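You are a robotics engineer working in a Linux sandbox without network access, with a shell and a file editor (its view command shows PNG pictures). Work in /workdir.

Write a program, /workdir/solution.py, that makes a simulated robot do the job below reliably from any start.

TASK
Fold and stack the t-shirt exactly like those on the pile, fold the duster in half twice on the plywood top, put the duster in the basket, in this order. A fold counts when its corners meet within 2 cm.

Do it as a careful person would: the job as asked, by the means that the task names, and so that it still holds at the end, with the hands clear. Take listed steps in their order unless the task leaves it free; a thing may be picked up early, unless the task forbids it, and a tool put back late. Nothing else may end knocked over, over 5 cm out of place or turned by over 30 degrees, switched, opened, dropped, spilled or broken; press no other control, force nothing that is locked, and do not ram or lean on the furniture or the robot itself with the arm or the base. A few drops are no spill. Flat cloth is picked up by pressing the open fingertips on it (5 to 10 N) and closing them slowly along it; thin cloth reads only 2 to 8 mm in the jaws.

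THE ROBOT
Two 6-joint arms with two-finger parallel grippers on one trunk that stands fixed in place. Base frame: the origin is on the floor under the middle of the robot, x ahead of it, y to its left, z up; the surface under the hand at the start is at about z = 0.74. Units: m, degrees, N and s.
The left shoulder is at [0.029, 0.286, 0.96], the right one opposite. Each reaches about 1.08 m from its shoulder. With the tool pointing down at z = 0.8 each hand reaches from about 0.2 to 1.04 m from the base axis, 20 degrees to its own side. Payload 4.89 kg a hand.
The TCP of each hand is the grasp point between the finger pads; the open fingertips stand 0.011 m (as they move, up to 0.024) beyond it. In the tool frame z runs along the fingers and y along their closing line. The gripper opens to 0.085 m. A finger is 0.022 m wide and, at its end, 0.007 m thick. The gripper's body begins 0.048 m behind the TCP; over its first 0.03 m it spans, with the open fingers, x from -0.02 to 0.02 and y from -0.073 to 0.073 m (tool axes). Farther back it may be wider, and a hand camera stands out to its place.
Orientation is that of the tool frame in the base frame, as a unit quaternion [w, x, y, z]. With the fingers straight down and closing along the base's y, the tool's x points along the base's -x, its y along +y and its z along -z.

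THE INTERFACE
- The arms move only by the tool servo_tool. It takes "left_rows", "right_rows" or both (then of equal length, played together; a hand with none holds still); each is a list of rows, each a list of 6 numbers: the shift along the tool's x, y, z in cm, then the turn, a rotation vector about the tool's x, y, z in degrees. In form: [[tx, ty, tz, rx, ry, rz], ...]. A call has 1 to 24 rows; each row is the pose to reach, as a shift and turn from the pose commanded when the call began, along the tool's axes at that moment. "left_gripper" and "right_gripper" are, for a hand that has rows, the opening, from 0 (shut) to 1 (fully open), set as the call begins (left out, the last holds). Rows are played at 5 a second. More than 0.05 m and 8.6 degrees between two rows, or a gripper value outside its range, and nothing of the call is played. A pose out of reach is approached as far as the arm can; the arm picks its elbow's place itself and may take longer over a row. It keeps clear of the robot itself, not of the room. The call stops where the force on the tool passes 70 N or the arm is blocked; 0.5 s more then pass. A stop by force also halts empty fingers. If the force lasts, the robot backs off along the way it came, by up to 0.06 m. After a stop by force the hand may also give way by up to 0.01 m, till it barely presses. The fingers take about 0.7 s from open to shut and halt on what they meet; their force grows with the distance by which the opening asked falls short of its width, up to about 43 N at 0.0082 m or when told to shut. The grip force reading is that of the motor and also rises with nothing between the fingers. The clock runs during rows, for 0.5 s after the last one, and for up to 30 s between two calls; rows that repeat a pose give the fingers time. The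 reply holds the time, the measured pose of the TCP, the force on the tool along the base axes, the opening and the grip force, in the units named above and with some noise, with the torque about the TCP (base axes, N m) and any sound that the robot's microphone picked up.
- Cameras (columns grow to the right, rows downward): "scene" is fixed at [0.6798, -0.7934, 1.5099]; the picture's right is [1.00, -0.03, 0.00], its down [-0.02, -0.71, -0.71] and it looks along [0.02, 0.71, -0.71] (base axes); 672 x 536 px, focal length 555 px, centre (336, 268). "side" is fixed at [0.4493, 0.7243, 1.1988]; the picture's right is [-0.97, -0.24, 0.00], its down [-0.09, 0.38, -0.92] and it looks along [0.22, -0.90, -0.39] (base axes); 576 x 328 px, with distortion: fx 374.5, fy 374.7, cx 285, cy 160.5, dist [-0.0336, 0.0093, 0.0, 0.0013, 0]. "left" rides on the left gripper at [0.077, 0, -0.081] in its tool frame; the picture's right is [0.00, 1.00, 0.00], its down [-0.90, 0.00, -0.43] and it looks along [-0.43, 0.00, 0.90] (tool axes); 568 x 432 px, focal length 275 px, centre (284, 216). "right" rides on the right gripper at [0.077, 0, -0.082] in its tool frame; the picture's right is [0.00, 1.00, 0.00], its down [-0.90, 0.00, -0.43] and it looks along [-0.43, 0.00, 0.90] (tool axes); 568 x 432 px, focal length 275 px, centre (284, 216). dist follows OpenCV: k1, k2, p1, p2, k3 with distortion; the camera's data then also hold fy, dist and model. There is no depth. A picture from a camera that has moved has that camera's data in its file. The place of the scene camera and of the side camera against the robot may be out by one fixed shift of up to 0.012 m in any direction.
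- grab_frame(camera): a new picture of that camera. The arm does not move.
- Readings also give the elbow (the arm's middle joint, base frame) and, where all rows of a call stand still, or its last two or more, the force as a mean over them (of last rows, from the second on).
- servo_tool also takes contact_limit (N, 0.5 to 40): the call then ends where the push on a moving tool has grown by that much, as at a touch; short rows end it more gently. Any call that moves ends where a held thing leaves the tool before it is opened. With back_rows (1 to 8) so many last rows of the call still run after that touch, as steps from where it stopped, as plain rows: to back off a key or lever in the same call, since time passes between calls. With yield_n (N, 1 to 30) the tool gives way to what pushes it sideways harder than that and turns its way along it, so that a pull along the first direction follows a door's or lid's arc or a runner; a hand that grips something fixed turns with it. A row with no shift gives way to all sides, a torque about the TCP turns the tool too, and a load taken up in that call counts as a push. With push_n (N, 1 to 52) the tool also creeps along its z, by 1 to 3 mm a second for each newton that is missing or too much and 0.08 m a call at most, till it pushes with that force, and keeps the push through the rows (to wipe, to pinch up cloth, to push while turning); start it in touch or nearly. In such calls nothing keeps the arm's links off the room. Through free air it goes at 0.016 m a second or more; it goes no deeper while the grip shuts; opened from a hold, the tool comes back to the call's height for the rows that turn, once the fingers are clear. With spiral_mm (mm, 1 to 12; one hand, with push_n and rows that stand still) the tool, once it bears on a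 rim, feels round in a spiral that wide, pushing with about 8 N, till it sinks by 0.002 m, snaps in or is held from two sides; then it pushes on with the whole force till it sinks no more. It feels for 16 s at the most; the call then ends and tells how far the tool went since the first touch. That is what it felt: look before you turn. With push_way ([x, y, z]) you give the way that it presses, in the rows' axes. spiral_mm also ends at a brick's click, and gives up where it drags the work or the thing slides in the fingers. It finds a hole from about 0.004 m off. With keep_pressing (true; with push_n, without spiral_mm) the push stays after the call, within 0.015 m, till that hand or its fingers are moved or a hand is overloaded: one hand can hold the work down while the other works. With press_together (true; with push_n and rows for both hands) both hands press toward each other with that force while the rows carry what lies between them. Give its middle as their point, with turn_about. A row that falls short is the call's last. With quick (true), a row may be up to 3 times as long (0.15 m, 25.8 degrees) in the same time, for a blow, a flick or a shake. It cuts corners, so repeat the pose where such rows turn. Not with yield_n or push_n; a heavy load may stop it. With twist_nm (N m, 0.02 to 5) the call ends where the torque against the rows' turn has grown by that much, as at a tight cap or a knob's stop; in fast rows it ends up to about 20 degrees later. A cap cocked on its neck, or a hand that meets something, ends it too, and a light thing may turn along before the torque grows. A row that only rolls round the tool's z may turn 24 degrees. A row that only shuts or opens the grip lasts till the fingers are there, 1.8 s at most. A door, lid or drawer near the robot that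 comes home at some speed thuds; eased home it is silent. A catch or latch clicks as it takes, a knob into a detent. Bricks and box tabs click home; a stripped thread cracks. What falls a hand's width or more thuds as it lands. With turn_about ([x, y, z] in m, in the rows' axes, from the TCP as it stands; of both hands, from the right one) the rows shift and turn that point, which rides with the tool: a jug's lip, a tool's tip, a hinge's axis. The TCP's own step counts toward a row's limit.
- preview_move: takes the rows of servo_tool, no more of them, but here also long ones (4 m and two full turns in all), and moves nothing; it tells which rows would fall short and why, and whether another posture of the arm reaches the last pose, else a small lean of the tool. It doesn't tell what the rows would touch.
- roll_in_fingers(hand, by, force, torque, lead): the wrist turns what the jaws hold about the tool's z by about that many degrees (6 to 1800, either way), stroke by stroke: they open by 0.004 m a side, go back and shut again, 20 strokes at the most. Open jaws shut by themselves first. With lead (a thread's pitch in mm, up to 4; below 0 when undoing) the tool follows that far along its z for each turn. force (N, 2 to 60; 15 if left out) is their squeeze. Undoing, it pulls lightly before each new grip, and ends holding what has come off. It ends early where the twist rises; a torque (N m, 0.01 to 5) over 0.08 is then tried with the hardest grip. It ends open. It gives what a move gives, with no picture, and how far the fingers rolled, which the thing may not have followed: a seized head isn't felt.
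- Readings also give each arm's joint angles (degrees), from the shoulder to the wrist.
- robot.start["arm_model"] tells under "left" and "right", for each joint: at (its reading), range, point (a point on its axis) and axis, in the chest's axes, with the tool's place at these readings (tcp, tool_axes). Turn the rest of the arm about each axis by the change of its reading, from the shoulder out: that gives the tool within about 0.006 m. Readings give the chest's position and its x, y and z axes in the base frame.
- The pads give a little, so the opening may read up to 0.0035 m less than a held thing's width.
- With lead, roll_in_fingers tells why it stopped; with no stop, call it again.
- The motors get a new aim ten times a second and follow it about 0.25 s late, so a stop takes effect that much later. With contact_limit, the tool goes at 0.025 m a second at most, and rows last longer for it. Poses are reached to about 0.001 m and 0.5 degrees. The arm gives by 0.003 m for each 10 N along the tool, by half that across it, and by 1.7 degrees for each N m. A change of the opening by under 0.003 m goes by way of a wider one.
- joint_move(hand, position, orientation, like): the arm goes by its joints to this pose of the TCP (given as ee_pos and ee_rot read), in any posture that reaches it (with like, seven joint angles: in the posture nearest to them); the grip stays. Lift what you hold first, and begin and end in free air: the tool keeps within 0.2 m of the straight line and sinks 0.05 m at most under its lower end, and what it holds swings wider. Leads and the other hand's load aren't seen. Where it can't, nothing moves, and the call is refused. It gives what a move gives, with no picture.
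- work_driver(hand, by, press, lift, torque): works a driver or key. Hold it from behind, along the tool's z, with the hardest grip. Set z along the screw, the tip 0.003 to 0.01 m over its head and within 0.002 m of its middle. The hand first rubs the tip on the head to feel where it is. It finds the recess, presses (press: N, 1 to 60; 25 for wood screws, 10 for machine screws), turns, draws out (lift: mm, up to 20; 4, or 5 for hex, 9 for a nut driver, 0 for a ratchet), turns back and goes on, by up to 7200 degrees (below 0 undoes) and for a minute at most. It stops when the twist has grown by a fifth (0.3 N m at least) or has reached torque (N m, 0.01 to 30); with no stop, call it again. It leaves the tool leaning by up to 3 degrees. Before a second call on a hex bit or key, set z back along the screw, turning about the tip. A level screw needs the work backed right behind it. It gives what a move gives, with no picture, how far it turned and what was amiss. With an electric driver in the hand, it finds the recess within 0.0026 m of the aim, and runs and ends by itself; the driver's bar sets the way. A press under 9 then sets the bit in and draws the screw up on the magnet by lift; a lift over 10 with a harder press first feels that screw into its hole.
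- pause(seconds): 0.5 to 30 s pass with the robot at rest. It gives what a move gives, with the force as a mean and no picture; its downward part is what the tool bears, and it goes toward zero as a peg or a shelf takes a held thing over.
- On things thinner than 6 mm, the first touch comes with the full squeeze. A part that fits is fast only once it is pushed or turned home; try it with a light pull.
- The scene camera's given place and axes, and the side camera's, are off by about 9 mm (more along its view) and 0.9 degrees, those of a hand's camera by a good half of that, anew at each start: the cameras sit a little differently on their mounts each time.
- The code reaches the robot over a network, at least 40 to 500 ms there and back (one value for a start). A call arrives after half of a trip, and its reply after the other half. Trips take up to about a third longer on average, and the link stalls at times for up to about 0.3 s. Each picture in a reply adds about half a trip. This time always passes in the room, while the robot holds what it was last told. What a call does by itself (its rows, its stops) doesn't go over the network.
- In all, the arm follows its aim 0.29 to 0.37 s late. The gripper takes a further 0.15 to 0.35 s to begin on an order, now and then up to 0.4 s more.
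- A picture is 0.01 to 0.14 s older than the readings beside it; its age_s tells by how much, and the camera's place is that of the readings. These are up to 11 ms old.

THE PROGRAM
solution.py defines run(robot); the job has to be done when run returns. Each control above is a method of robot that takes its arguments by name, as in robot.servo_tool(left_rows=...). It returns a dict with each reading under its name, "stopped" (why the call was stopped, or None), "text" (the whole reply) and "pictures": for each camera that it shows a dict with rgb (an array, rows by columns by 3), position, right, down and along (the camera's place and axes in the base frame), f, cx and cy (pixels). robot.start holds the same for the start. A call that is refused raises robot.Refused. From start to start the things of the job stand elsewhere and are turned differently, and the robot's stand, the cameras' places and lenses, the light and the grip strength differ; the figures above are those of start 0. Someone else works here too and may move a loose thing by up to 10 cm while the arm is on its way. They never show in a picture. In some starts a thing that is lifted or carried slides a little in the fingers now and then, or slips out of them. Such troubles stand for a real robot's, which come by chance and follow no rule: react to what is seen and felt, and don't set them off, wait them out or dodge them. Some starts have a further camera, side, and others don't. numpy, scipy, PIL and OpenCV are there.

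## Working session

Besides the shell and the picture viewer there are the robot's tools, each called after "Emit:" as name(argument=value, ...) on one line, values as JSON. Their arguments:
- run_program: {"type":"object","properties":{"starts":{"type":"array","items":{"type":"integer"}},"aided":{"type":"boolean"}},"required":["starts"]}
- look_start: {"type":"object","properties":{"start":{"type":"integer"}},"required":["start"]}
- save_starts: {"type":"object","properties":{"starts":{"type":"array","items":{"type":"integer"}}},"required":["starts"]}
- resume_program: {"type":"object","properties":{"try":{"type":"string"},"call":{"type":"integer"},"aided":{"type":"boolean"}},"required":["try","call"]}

Start 0 reads:
t: 0.0
left_ee_pos: [0.5335, 0.1726, 1.1093]
left_ee_rot: [0.0, 0.0, 1.0, 0.0]
left_ft_force: [-1.0, -0.2, 0.2]
left_wrist_torque: [0.02, 0.0, -0.01]
left_opening: 0.0852
left_grasp_force: 0.0
left_joint angles: [13.1, 3.6, 0.0, 91.3, 94.8, 90.0, 13.1]
left_elbow: [0.0846, 0.4051, 1.3827]
right_ee_pos: [0.5077, -0.2372, 1.1191]
right_ee_rot: [0.0, 0.0, 1.0, 0.0]
right_ft_force: [-0.3, 0.2, -0.2]
right_wrist_torque: [0.0, 0.01, 0.03]
right_opening: 0.0852
right_grasp_force: 0.1
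right_joint angles: [6.1, -3.6, 0.0, 97.0, 93.4, 90.0, 6.1]
right_elbow: [0.0336, -0.4201, 1.3841]
chest position: [-0.0, -0.0001, 0.9601]
chest axes: [[1.0, 0.0, 0.0], [0.0, 1.0, 0.0], [0.0, 0.0, 1.0]]
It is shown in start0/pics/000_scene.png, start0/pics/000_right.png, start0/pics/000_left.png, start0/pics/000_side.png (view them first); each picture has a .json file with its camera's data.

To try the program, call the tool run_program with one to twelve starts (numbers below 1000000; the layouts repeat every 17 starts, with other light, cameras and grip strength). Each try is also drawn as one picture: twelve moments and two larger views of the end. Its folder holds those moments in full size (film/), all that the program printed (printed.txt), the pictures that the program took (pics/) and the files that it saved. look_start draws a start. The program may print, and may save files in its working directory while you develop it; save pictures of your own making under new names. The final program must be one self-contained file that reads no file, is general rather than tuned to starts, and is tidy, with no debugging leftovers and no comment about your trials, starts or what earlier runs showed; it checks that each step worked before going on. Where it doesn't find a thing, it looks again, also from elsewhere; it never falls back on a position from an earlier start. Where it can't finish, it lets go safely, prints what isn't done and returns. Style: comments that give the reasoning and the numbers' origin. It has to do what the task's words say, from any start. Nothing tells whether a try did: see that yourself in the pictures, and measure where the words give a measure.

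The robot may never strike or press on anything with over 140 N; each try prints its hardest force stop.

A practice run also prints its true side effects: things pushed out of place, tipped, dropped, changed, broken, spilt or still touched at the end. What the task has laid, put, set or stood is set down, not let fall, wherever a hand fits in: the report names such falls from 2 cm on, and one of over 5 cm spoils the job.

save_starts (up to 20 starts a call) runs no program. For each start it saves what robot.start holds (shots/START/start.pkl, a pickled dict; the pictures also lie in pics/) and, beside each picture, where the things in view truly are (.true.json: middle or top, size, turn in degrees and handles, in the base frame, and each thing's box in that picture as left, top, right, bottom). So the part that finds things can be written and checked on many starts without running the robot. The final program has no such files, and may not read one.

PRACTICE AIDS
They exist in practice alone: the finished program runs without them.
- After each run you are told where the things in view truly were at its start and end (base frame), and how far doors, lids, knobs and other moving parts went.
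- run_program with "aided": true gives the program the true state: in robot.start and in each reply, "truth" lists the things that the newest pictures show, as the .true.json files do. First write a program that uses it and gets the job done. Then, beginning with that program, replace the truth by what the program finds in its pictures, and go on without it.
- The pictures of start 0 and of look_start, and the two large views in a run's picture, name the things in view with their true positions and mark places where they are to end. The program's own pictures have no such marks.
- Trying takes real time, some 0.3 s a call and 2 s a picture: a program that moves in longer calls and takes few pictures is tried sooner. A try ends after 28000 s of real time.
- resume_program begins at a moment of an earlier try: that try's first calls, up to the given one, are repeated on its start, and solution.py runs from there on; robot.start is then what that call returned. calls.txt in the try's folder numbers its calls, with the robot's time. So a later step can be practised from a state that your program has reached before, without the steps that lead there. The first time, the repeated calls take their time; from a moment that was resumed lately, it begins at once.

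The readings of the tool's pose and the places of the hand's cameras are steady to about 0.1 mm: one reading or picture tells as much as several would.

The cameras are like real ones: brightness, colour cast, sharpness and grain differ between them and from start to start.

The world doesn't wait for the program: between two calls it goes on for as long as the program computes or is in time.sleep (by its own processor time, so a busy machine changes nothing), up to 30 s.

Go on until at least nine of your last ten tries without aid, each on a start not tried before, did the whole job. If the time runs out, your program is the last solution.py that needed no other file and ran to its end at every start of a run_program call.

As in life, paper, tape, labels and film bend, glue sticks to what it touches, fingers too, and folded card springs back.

```bash
cd /workdir; ls -laR . | head -50; nproc; free -g; python3 -c "import numpy, scipy, cv2, PIL; print(numpy.__version__, scipy.__version__, cv2.__version__, PIL.__version__)"; python3 --version
```

```text
.:
total 16
drwxr-xr-x  4 agent agent 4096 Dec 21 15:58 .
drwxr-xr-x 22 root  root  4096 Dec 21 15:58 ..
drwxr-xr-x  2 agent agent 4096 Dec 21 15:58 pics
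drwxr-xr-x  3 agent agent 4096 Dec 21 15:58 start0

./pics:
total 8
drwxr-xr-x 2 agent agent 4096 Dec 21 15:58 .
drwxr-xr-x 4 agent agent 4096 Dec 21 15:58 ..

./start0:
total 12
drwxr-xr-x 3 agent agent 4096 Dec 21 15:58 .
drwxr-xr-x 4 agent agent 4096 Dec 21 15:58 ..
drwxr-xr-x 2 agent agent 4096 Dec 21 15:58 pics

./start0/pics:
total 1348
drwxr-xr-x 2 agent agent   4096 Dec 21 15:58 .
drwxr-xr-x 3 agent agent   4096 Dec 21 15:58 ..
-rw-r--r-- 1 agent agent    196 Jan  1  1970 000_left.json
-rw-r--r-- 1 agent agent 327088 Jan  1  1970 000_left.png
-rw-r--r-- 1 agent agent    196 Jan  1  1970 000_right.json
-rw-r--r-- 1 agent agent 289429 Jan  1  1970 000_right.png
-rw-r--r-- 1 agent agent    199 Jan  1  1970 000_scene.json
-rw-r--r-- 1 agent agent 464115 Jan  1  1970 000_scene.png
-rw-r--r-- 1 agent agent    274 Jan  1  1970 000_side.json
-rw-r--r-- 1 agent agent 268787 Jan  1  1970 000_side.png
2
               total        used        free      shared  buff/cache   available
Mem:               3           0           3           0           0           3
Swap:              0           0           0
2.3.5 1.16.1 4.12.0 12.3.0
Python 3.13.15
```

View /workdir/start0/pics/000_scene.png

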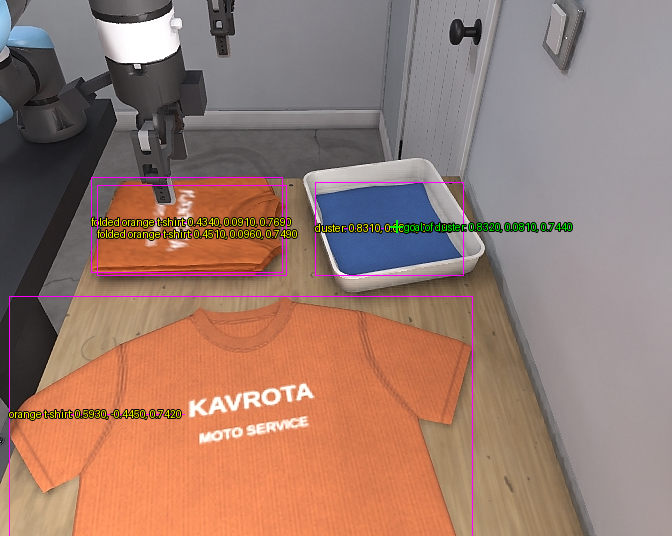

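View /workdir/start0/pics/000_right.png

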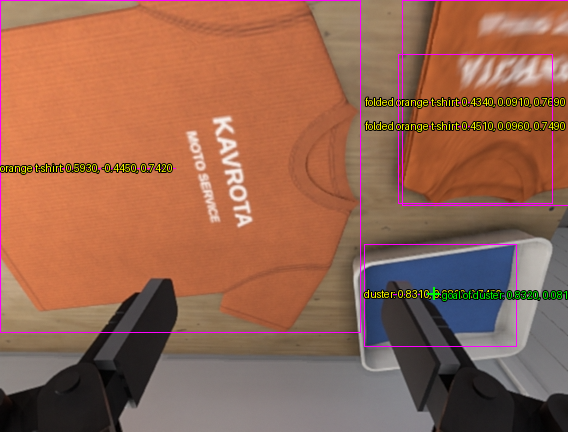

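View /workdir/start0/pics/000_left.png

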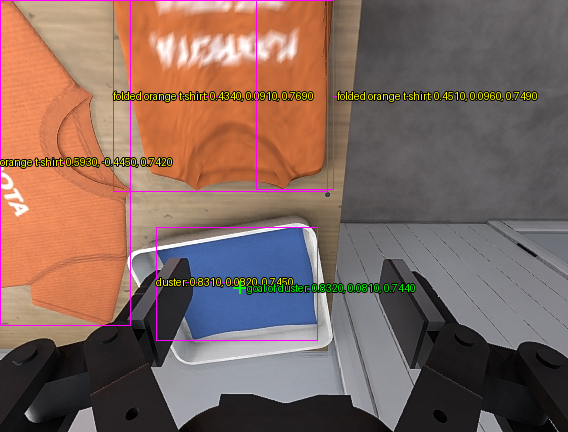

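View /workdir/start0/pics/000_side.png

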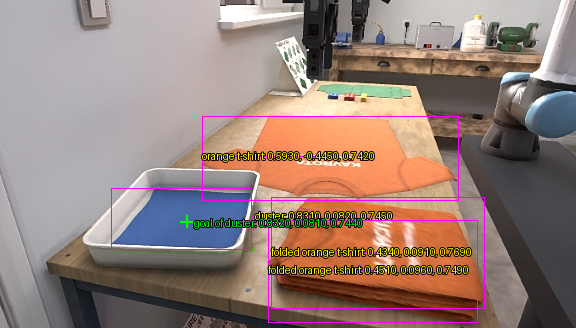

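Emit:
save_starts(starts=[0,1,2,3,4,5,6,7,8,9,10,11,12,13,14,15,16])

```text
shots/0: start.pkl, pics/000_scene.true.json, pics/000_right.true.json, pics/000_left.true.json, pics/000_side.true.json
shots/1: start.pkl, pics/000_scene.true.json, pics/000_right.true.json, pics/000_left.true.json, pics/000_side.true.json
shots/2: start.pkl, pics/000_scene.true.json, pics/000_right.true.json, pics/000_left.true.json, pics/000_side.true.json
shots/3: start.pkl, pics/000_scene.true.json, pics/000_right.true.json, pics/000_left.true.json, pics/000_side.true.json
shots/4: start.pkl, pics/000_scene.true.json, pics/000_right.true.json, pics/000_left.true.json, pics/000_side.true.json
shots/5: start.pkl, pics/000_scene.true.json, pics/000_right.true.json, pics/000_left.true.json, pics/000_side.true.json
shots/6: start.pkl, pics/000_scene.true.json, pics/000_right.true.json, pics/000_left.true.json, pics/000_side.true.json
shots/7: start.pkl, pics/000_scene.true.json, pics/000_right.true.json, pics/000_left.true.json, pics/000_side.true.json
shots/8: start.pkl, pics/000_scene.true.json, pics/000_right.true.json, pics/000_left.true.json, pics/000_side.true.json
shots/9: start.pkl, pics/000_scene.true.json, pics/000_right.true.json, pics/000_left.true.json, pics/000_side.true.json
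shots/10: start.pkl, pics/000_scene.true.json, pics/000_right.true.json, pics/000_left.true.json, pics/000_side.true.json
shots/11: start.pkl, pics/000_scene.true.json, pics/000_right.true.json, pics/000_left.true.json, pics/000_side.true.json
shots/12: start.pkl, pics/000_scene.true.json, pics/000_right.true.json, pics/000_left.true.json, pics/000_side.true.json
shots/13: start.pkl, pics/000_scene.true.json, pics/000_right.true.json, pics/000_left.true.json, pics/000_side.true.json
shots/14: start.pkl, pics/000_scene.true.json, pics/000_right.true.json, pics/000_left.true.json, pics/000_side.true.json
shots/15: start.pkl, pics/000_scene.true.json, pics/000_right.true.json, pics/000_left.true.json, pics/000_side.true.json
shots/16: start.pkl, pics/000_scene.true.json, pics/000_right.true.json, pics/000_left.true.json, pics/000_side.true.json
```

```bash
cd /workdir; cat start0/pics/*.json; ls -R shots | head -40
```

```text
{"position": [0.4567, 0.1727, 1.1914], "right": [0.001, 1.0, -0.0001], "down": [0.9021, -0.0008, 0.4315], "along": [0.4315, -0.0005, -0.9021], "f": 275.0, "cx": 284.0, "cy": 216.0, "age_s": 0.029}{"position": [0.4308, -0.2377, 1.2008], "right": [0.0012, 1.0, -0.0001], "down": [0.9021, -0.001, 0.4315], "along": [0.4315, -0.0006, -0.9021], "f": 275.0, "cx": 284.0, "cy": 216.0, "age_s": 0.04}{"position": [0.6798, -0.7934, 1.5099], "right": [0.9994, -0.0336, 0.0], "down": [-0.0238, -0.7083, -0.7055], "along": [0.0237, 0.7051, -0.7087], "f": 554.6, "cx": 336.0, "cy": 268.0, "age_s": 0.043}{"position": [0.4493, 0.7243, 1.1988], "right": [-0.9709, -0.2395, 0.0], "down": [-0.0926, 0.3756, -0.9222], "along": [0.2208, -0.8953, -0.3868], "f": 374.5, "cx": 285.0, "cy": 160.5, "fy": 374.7, "dist": [-0.0336, 0.0093, 0.0, 0.0013, 0], "model": "radial", "age_s": 0.054}shots:
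0
1
10
11
12
13
14
15
16
2
3
4
5
6
7
8
9

shots/0:
pics
start.pkl

shots/0/pics:
000_left.json
000_left.png
000_left.true.json
000_right.json
000_right.png
000_right.true.json
000_scene.json
000_scene.png
000_scene.true.json
000_side.json
000_side.png
000_side.true.json

shots/1:
pics
start.pkl
```

```bash
cd /workdir; cat shots/0/pics/000_scene.true.json; echo; cat shots/0/pics/000_side.true.json; echo; python3 -c "
import pickle
d=pickle.load(open('shots/0/start.pkl','rb'))
for k,v in d.items():
    if k=='pictures':
        for c,p in v.items(): print(c,{a:(b if a!='rgb' else b.shape) for a,b in p.items()})
    else: print(k,repr(v))
"
mkdir -p tmp
python3 -c "
import cv2,numpy as np
for g in range(3):
    ims=[]
    for s in range(g*6,min(17,g*6+6)):
        im=cv2.imread(f'shots/{s}/pics/000_scene.png'); print(s,im.shape)
        im=cv2.resize(im,(672,536)); cv2.putText(im,str(s),(10,30),0,1,(0,255,255),2); ims.append(im)
    while len(ims)<6: ims.append(np.zeros_like(ims[0]))
    cv2.imwrite(f'tmp/m{g}.png',np.vstack([np.hstack(ims[:3]),np.hstack(ims[3:])]))
"
```

```text
{"time_s": 0.0, "things": [{"name": "orange t-shirt", "centre": [0.593, -0.445, 0.742], "corners": [[0.211, -0.317, 0.733], [0.399, -0.844, 0.742], [0.892, -0.773, 0.742], [0.936, -0.22, 0.742]], "top_z": 0.746, "box": [9, 296, 472, 536]}, {"name": "duster", "centre": [0.831, 0.082, 0.745], "corners": [[0.684, 0.202, 0.745], [0.738, -0.082, 0.745], [0.988, -0.04, 0.745], [0.934, 0.244, 0.746]], "top_z": 0.746, "box": [315, 182, 463, 275]}, {"name": "plywood top", "top": [0.63, -0.675, 0.74], "size": [1.89, 0.79], "yaw": -90.0}, {"name": "wash basket", "top": [0.832, 0.081, 0.744], "size": [0.314, 0.274], "yaw": -79.0}, {"name": "folded orange t-shirt", "centre": [0.434, 0.091, 0.769], "size": [0.286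, 0.372, 0.02], "yaw": -89.0, "tilt": 0, "foot_top_z": [0.76, 0.779], "box": [91, 177, 282, 272]}, {"name": "folded orange t-shirt", "centre": [0.451, 0.096, 0.749], "size": [0.286, 0.372, 0.02], "yaw": -91.0, "tilt": 0, "foot_top_z": [0.736, 0.762], "box": [97, 185, 286, 275]}]}
{"time_s": 0.0, "things": [{"name": "orange t-shirt", "centre": [0.593, -0.445, 0.742], "corners": [[0.211, -0.317, 0.733], [0.399, -0.844, 0.742], [0.892, -0.773, 0.742], [0.936, -0.22, 0.742]], "top_z": 0.746, "box": [202, 116, 458, 200]}, {"name": "duster", "centre": [0.831, 0.082, 0.745], "corners": [[0.684, 0.202, 0.745], [0.738, -0.082, 0.745], [0.988, -0.04, 0.745], [0.934, 0.244, 0.746]], "top_z": 0.746, "box": [111, 188, 251, 249]}, {"name": "plywood top", "top": [0.63, -0.675, 0.74], "size": [1.89, 0.79], "yaw": -90.0}, {"name": "wash basket", "top": [0.832, 0.081, 0.744], "size": [0.314, 0.274], "yaw": -79.0}, {"name": "folded orange t-shirt", "centre": [0.434, 0.091, 0.769], "size": [0.286, 0.372, 0.02], "yaw": -89.0, "tilt": 0, "foot_top_z": [0.76, 0.779], "box": [271, 197, 484, 308]}, {"name": "folded orange t-shirt", "centre": [0.451, 0.096, 0.749], "size": [0.286, 0.372, 0.02], "yaw": -91.0, "tilt": 0, "foot_top_z": [0.736, 0.762], "box": [268, 220, 477, 322]}]}
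stopped None
text 't: 0.0\nleft_ee_pos: [0.5335, 0.1726, 1.1093]\nleft_ee_rot: [0.0, 0.0, 1.0, 0.0]\nleft_ft_force: [-1.0, -0.2, 0.2]\nleft_wrist_torque: [0.02, 0.0, -0.01]\nleft_opening: 0.0852\nleft_grasp_force: 0.0\nleft_joint angles: [13.1, 3.6, 0.0, 91.3, 94.8, 90.0, 13.1]\nleft_elbow: [0.0846, 0.4051, 1.3827]\nright_ee_pos: [0.5077, -0.2372, 1.1191]\nright_ee_rot: [0.0, 0.0, 1.0, 0.0]\nright_ft_force: [-0.3, 0.2, -0.2]\nright_wrist_torque: [0.0, 0.01, 0.03]\nright_opening: 0.0852\nright_grasp_force: 0.1\nright_joint angles: [6.1, -3.6, 0.0, 97.0, 93.4, 90.0, 6.1]\nright_elbow: [0.0336, -0.4201, 1.3841]\nchest position: [-0.0, -0.0001, 0.9601]\nchest axes: [[1.0, 0.0, 0.0], [0.0, 1.0, 0.0], [0.0, 0.0, 1.0]]'
t 0.0
left_ee_pos [0.5335, 0.1726, 1.1093]
left_ee_rot [0.0, 0.0, 1.0, 0.0]
left_ft_force [-1.0, -0.2, 0.2]
left_wrist_torque [0.02, 0.0, -0.01]
left_opening 0.0852
left_grasp_force 0.0
left_joint angles [13.1, 3.6, 0.0, 91.3, 94.8, 90.0, 13.1]
left_elbow [0.0846, 0.4051, 1.3827]
right_ee_pos [0.5077, -0.2372, 1.1191]
right_ee_rot [0.0, 0.0, 1.0, 0.0]
right_ft_force [-0.3, 0.2, -0.2]
right_wrist_torque [0.0, 0.01, 0.03]
right_opening 0.0852
right_grasp_force 0.1
right_joint angles [6.1, -3.6, 0.0, 97.0, 93.4, 90.0, 6.1]
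right_elbow [0.0336, -0.4201, 1.3841]
chest position [-0.0, -0.0001, 0.9601]
chest axes [[1.0, 0.0, 0.0], [0.0, 1.0, 0.0], [0.0, 0.0, 1.0]]
scene {'position': array([ 0.6798, -0.7934,  1.5099]), 'right': array([ 0.9994, -0.0336,  0.    ]), 'down': array([-0.0238, -0.7083, -0.7055]), 'along': array([ 0.0237,  0.7051, -0.7087]), 'f': 554.6, 'cx': 336.0, 'cy': 268.0, 'age_s': 0.043, 'rgb': (536, 672, 3)}
right {'position': array([ 0.4308, -0.2377,  1.2008]), 'right': array([ 1.2e-03,  1.0e+00, -1.0e-04]), 'down': array([ 0.9021, -0.001 ,  0.4315]), 'along': array([ 4.315e-01, -6.000e-04, -9.021e-01]), 'f': 275.0, 'cx': 284.0, 'cy': 216.0, 'age_s': 0.04, 'rgb': (432, 568, 3)}
left {'position': array([0.4567, 0.1727, 1.1914]), 'right': array([ 1.e-03,  1.e+00, -1.e-04]), 'down': array([ 9.021e-01, -8.000e-04,  4.315e-01]), 'along': array([ 4.315e-01, -5.000e-04, -9.021e-01]), 'f': 275.0, 'cx': 284.0, 'cy': 216.0, 'age_s': 0.029, 'rgb': (432, 568, 3)}
side {'position': array([0.4493, 0.7243, 1.1988]), 'right': array([-0.9709, -0.2395,  0.    ]), 'down': array([-0.0926,  0.3756, -0.9222]), 'along': array([ 0.2208, -0.8953, -0.3868]), 'f': 374.5, 'cx': 285.0, 'cy': 160.5, 'fy': 374.7, 'dist': array([-0.0336,  0.0093,  0.    ,  0.0013,  0.    ]), 'model': 'radial', 'age_s': 0.054, 'rgb': (328, 576, 3)}
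arm_model {'left': {'at': [13.08, 3.57, 0.0, 91.25, 94.83, 90.0, 13.08], 'range': [[-170.0, 170.0], [-95.0, 112.0], [0.0, 0.0], [2.0, 164.0], [-66.0, 273.0], [-170.0, 170.0], [-175.0, 175.0]], 'point': [[0.06, 0.42, 0.0], [0.0288, 0.2856, 0.0], [0.0288, 0.2856, 0.0], [0.0842, 0.4072, 0.4242], [0.4647, 0.3188, 0.3912], [0.436, 0.1951, 0.3912], [0.5334, 0.1725, 0.2912]], 'axis': [[0.0, 0.0, -1.0], [0.2263, 0.9741, 0.0], [0.0, 0.0, 0.0], [0.2263, 0.9741, 0.0], [-0.2263, -0.9741, 0.0], [0.9741, -0.2263, 0.0], [0.0, 0.0, 1.0]], 'slides': [False, False, False, False, False, False, False], 'tcp': [0.5334, 0.1725, 0.1491], 'tool_axes': [[-1.0, 0.0, 0.0], [0.0, 1.0, 0.0], [0.0, 0.0, -1.0]]}, 'right': {'at': [6.09, -3.6, 0.0, 96.97, 93.36, 90.0, 6.09], 'range': [[-170.0, 170.0], [-95.0, 112.0], [0.0, 0.0], [2.0, 164.0], [-66.0, 273.0], [-170.0, 170.0], [-175.0, 175.0]], 'point': [[0.06, -0.42, 0.0], [0.0454, -0.2828, 0.0], [0.0454, -0.2828, 0.0], [0.0327, -0.4159, 0.4242], [0.4218, -0.3743, 0.4011], [0.4083, -0.2481, 0.4011], [0.5078, -0.2374, 0.3011]], 'axis': [[0.0, 0.0, 1.0], [-0.1061, 0.9944, 0.0], [0.0, 0.0, 0.0], [-0.1061, 0.9944, 0.0], [0.1061, -0.9944, 0.0], [-0.9944, -0.1061, 0.0], [-0.0001, 0.0, -1.0]], 'slides': [False, False, False, False, False, False, False], 'tcp': [0.5078, -0.2374, 0.1591], 'tool_axes': [[-1.0, 0.0, 0.0001], [0.0, 1.0, 0.0], [-0.0001, 0.0, -1.0]]}}
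0 (536, 672, 3)
1 (536, 672, 3)
2 (536, 672, 3)
3 (536, 672, 3)
4 (536, 672, 3)
5 (536, 672, 3)
6 (536, 672, 3)
7 (536, 672, 3)
8 (536, 672, 3)
9 (536, 672, 3)
10 (536, 672, 3)
11 (536, 672, 3)
12 (536, 672, 3)
13 (536, 672, 3)
14 (536, 672, 3)
15 (536, 672, 3)
16 (536, 672, 3)
```

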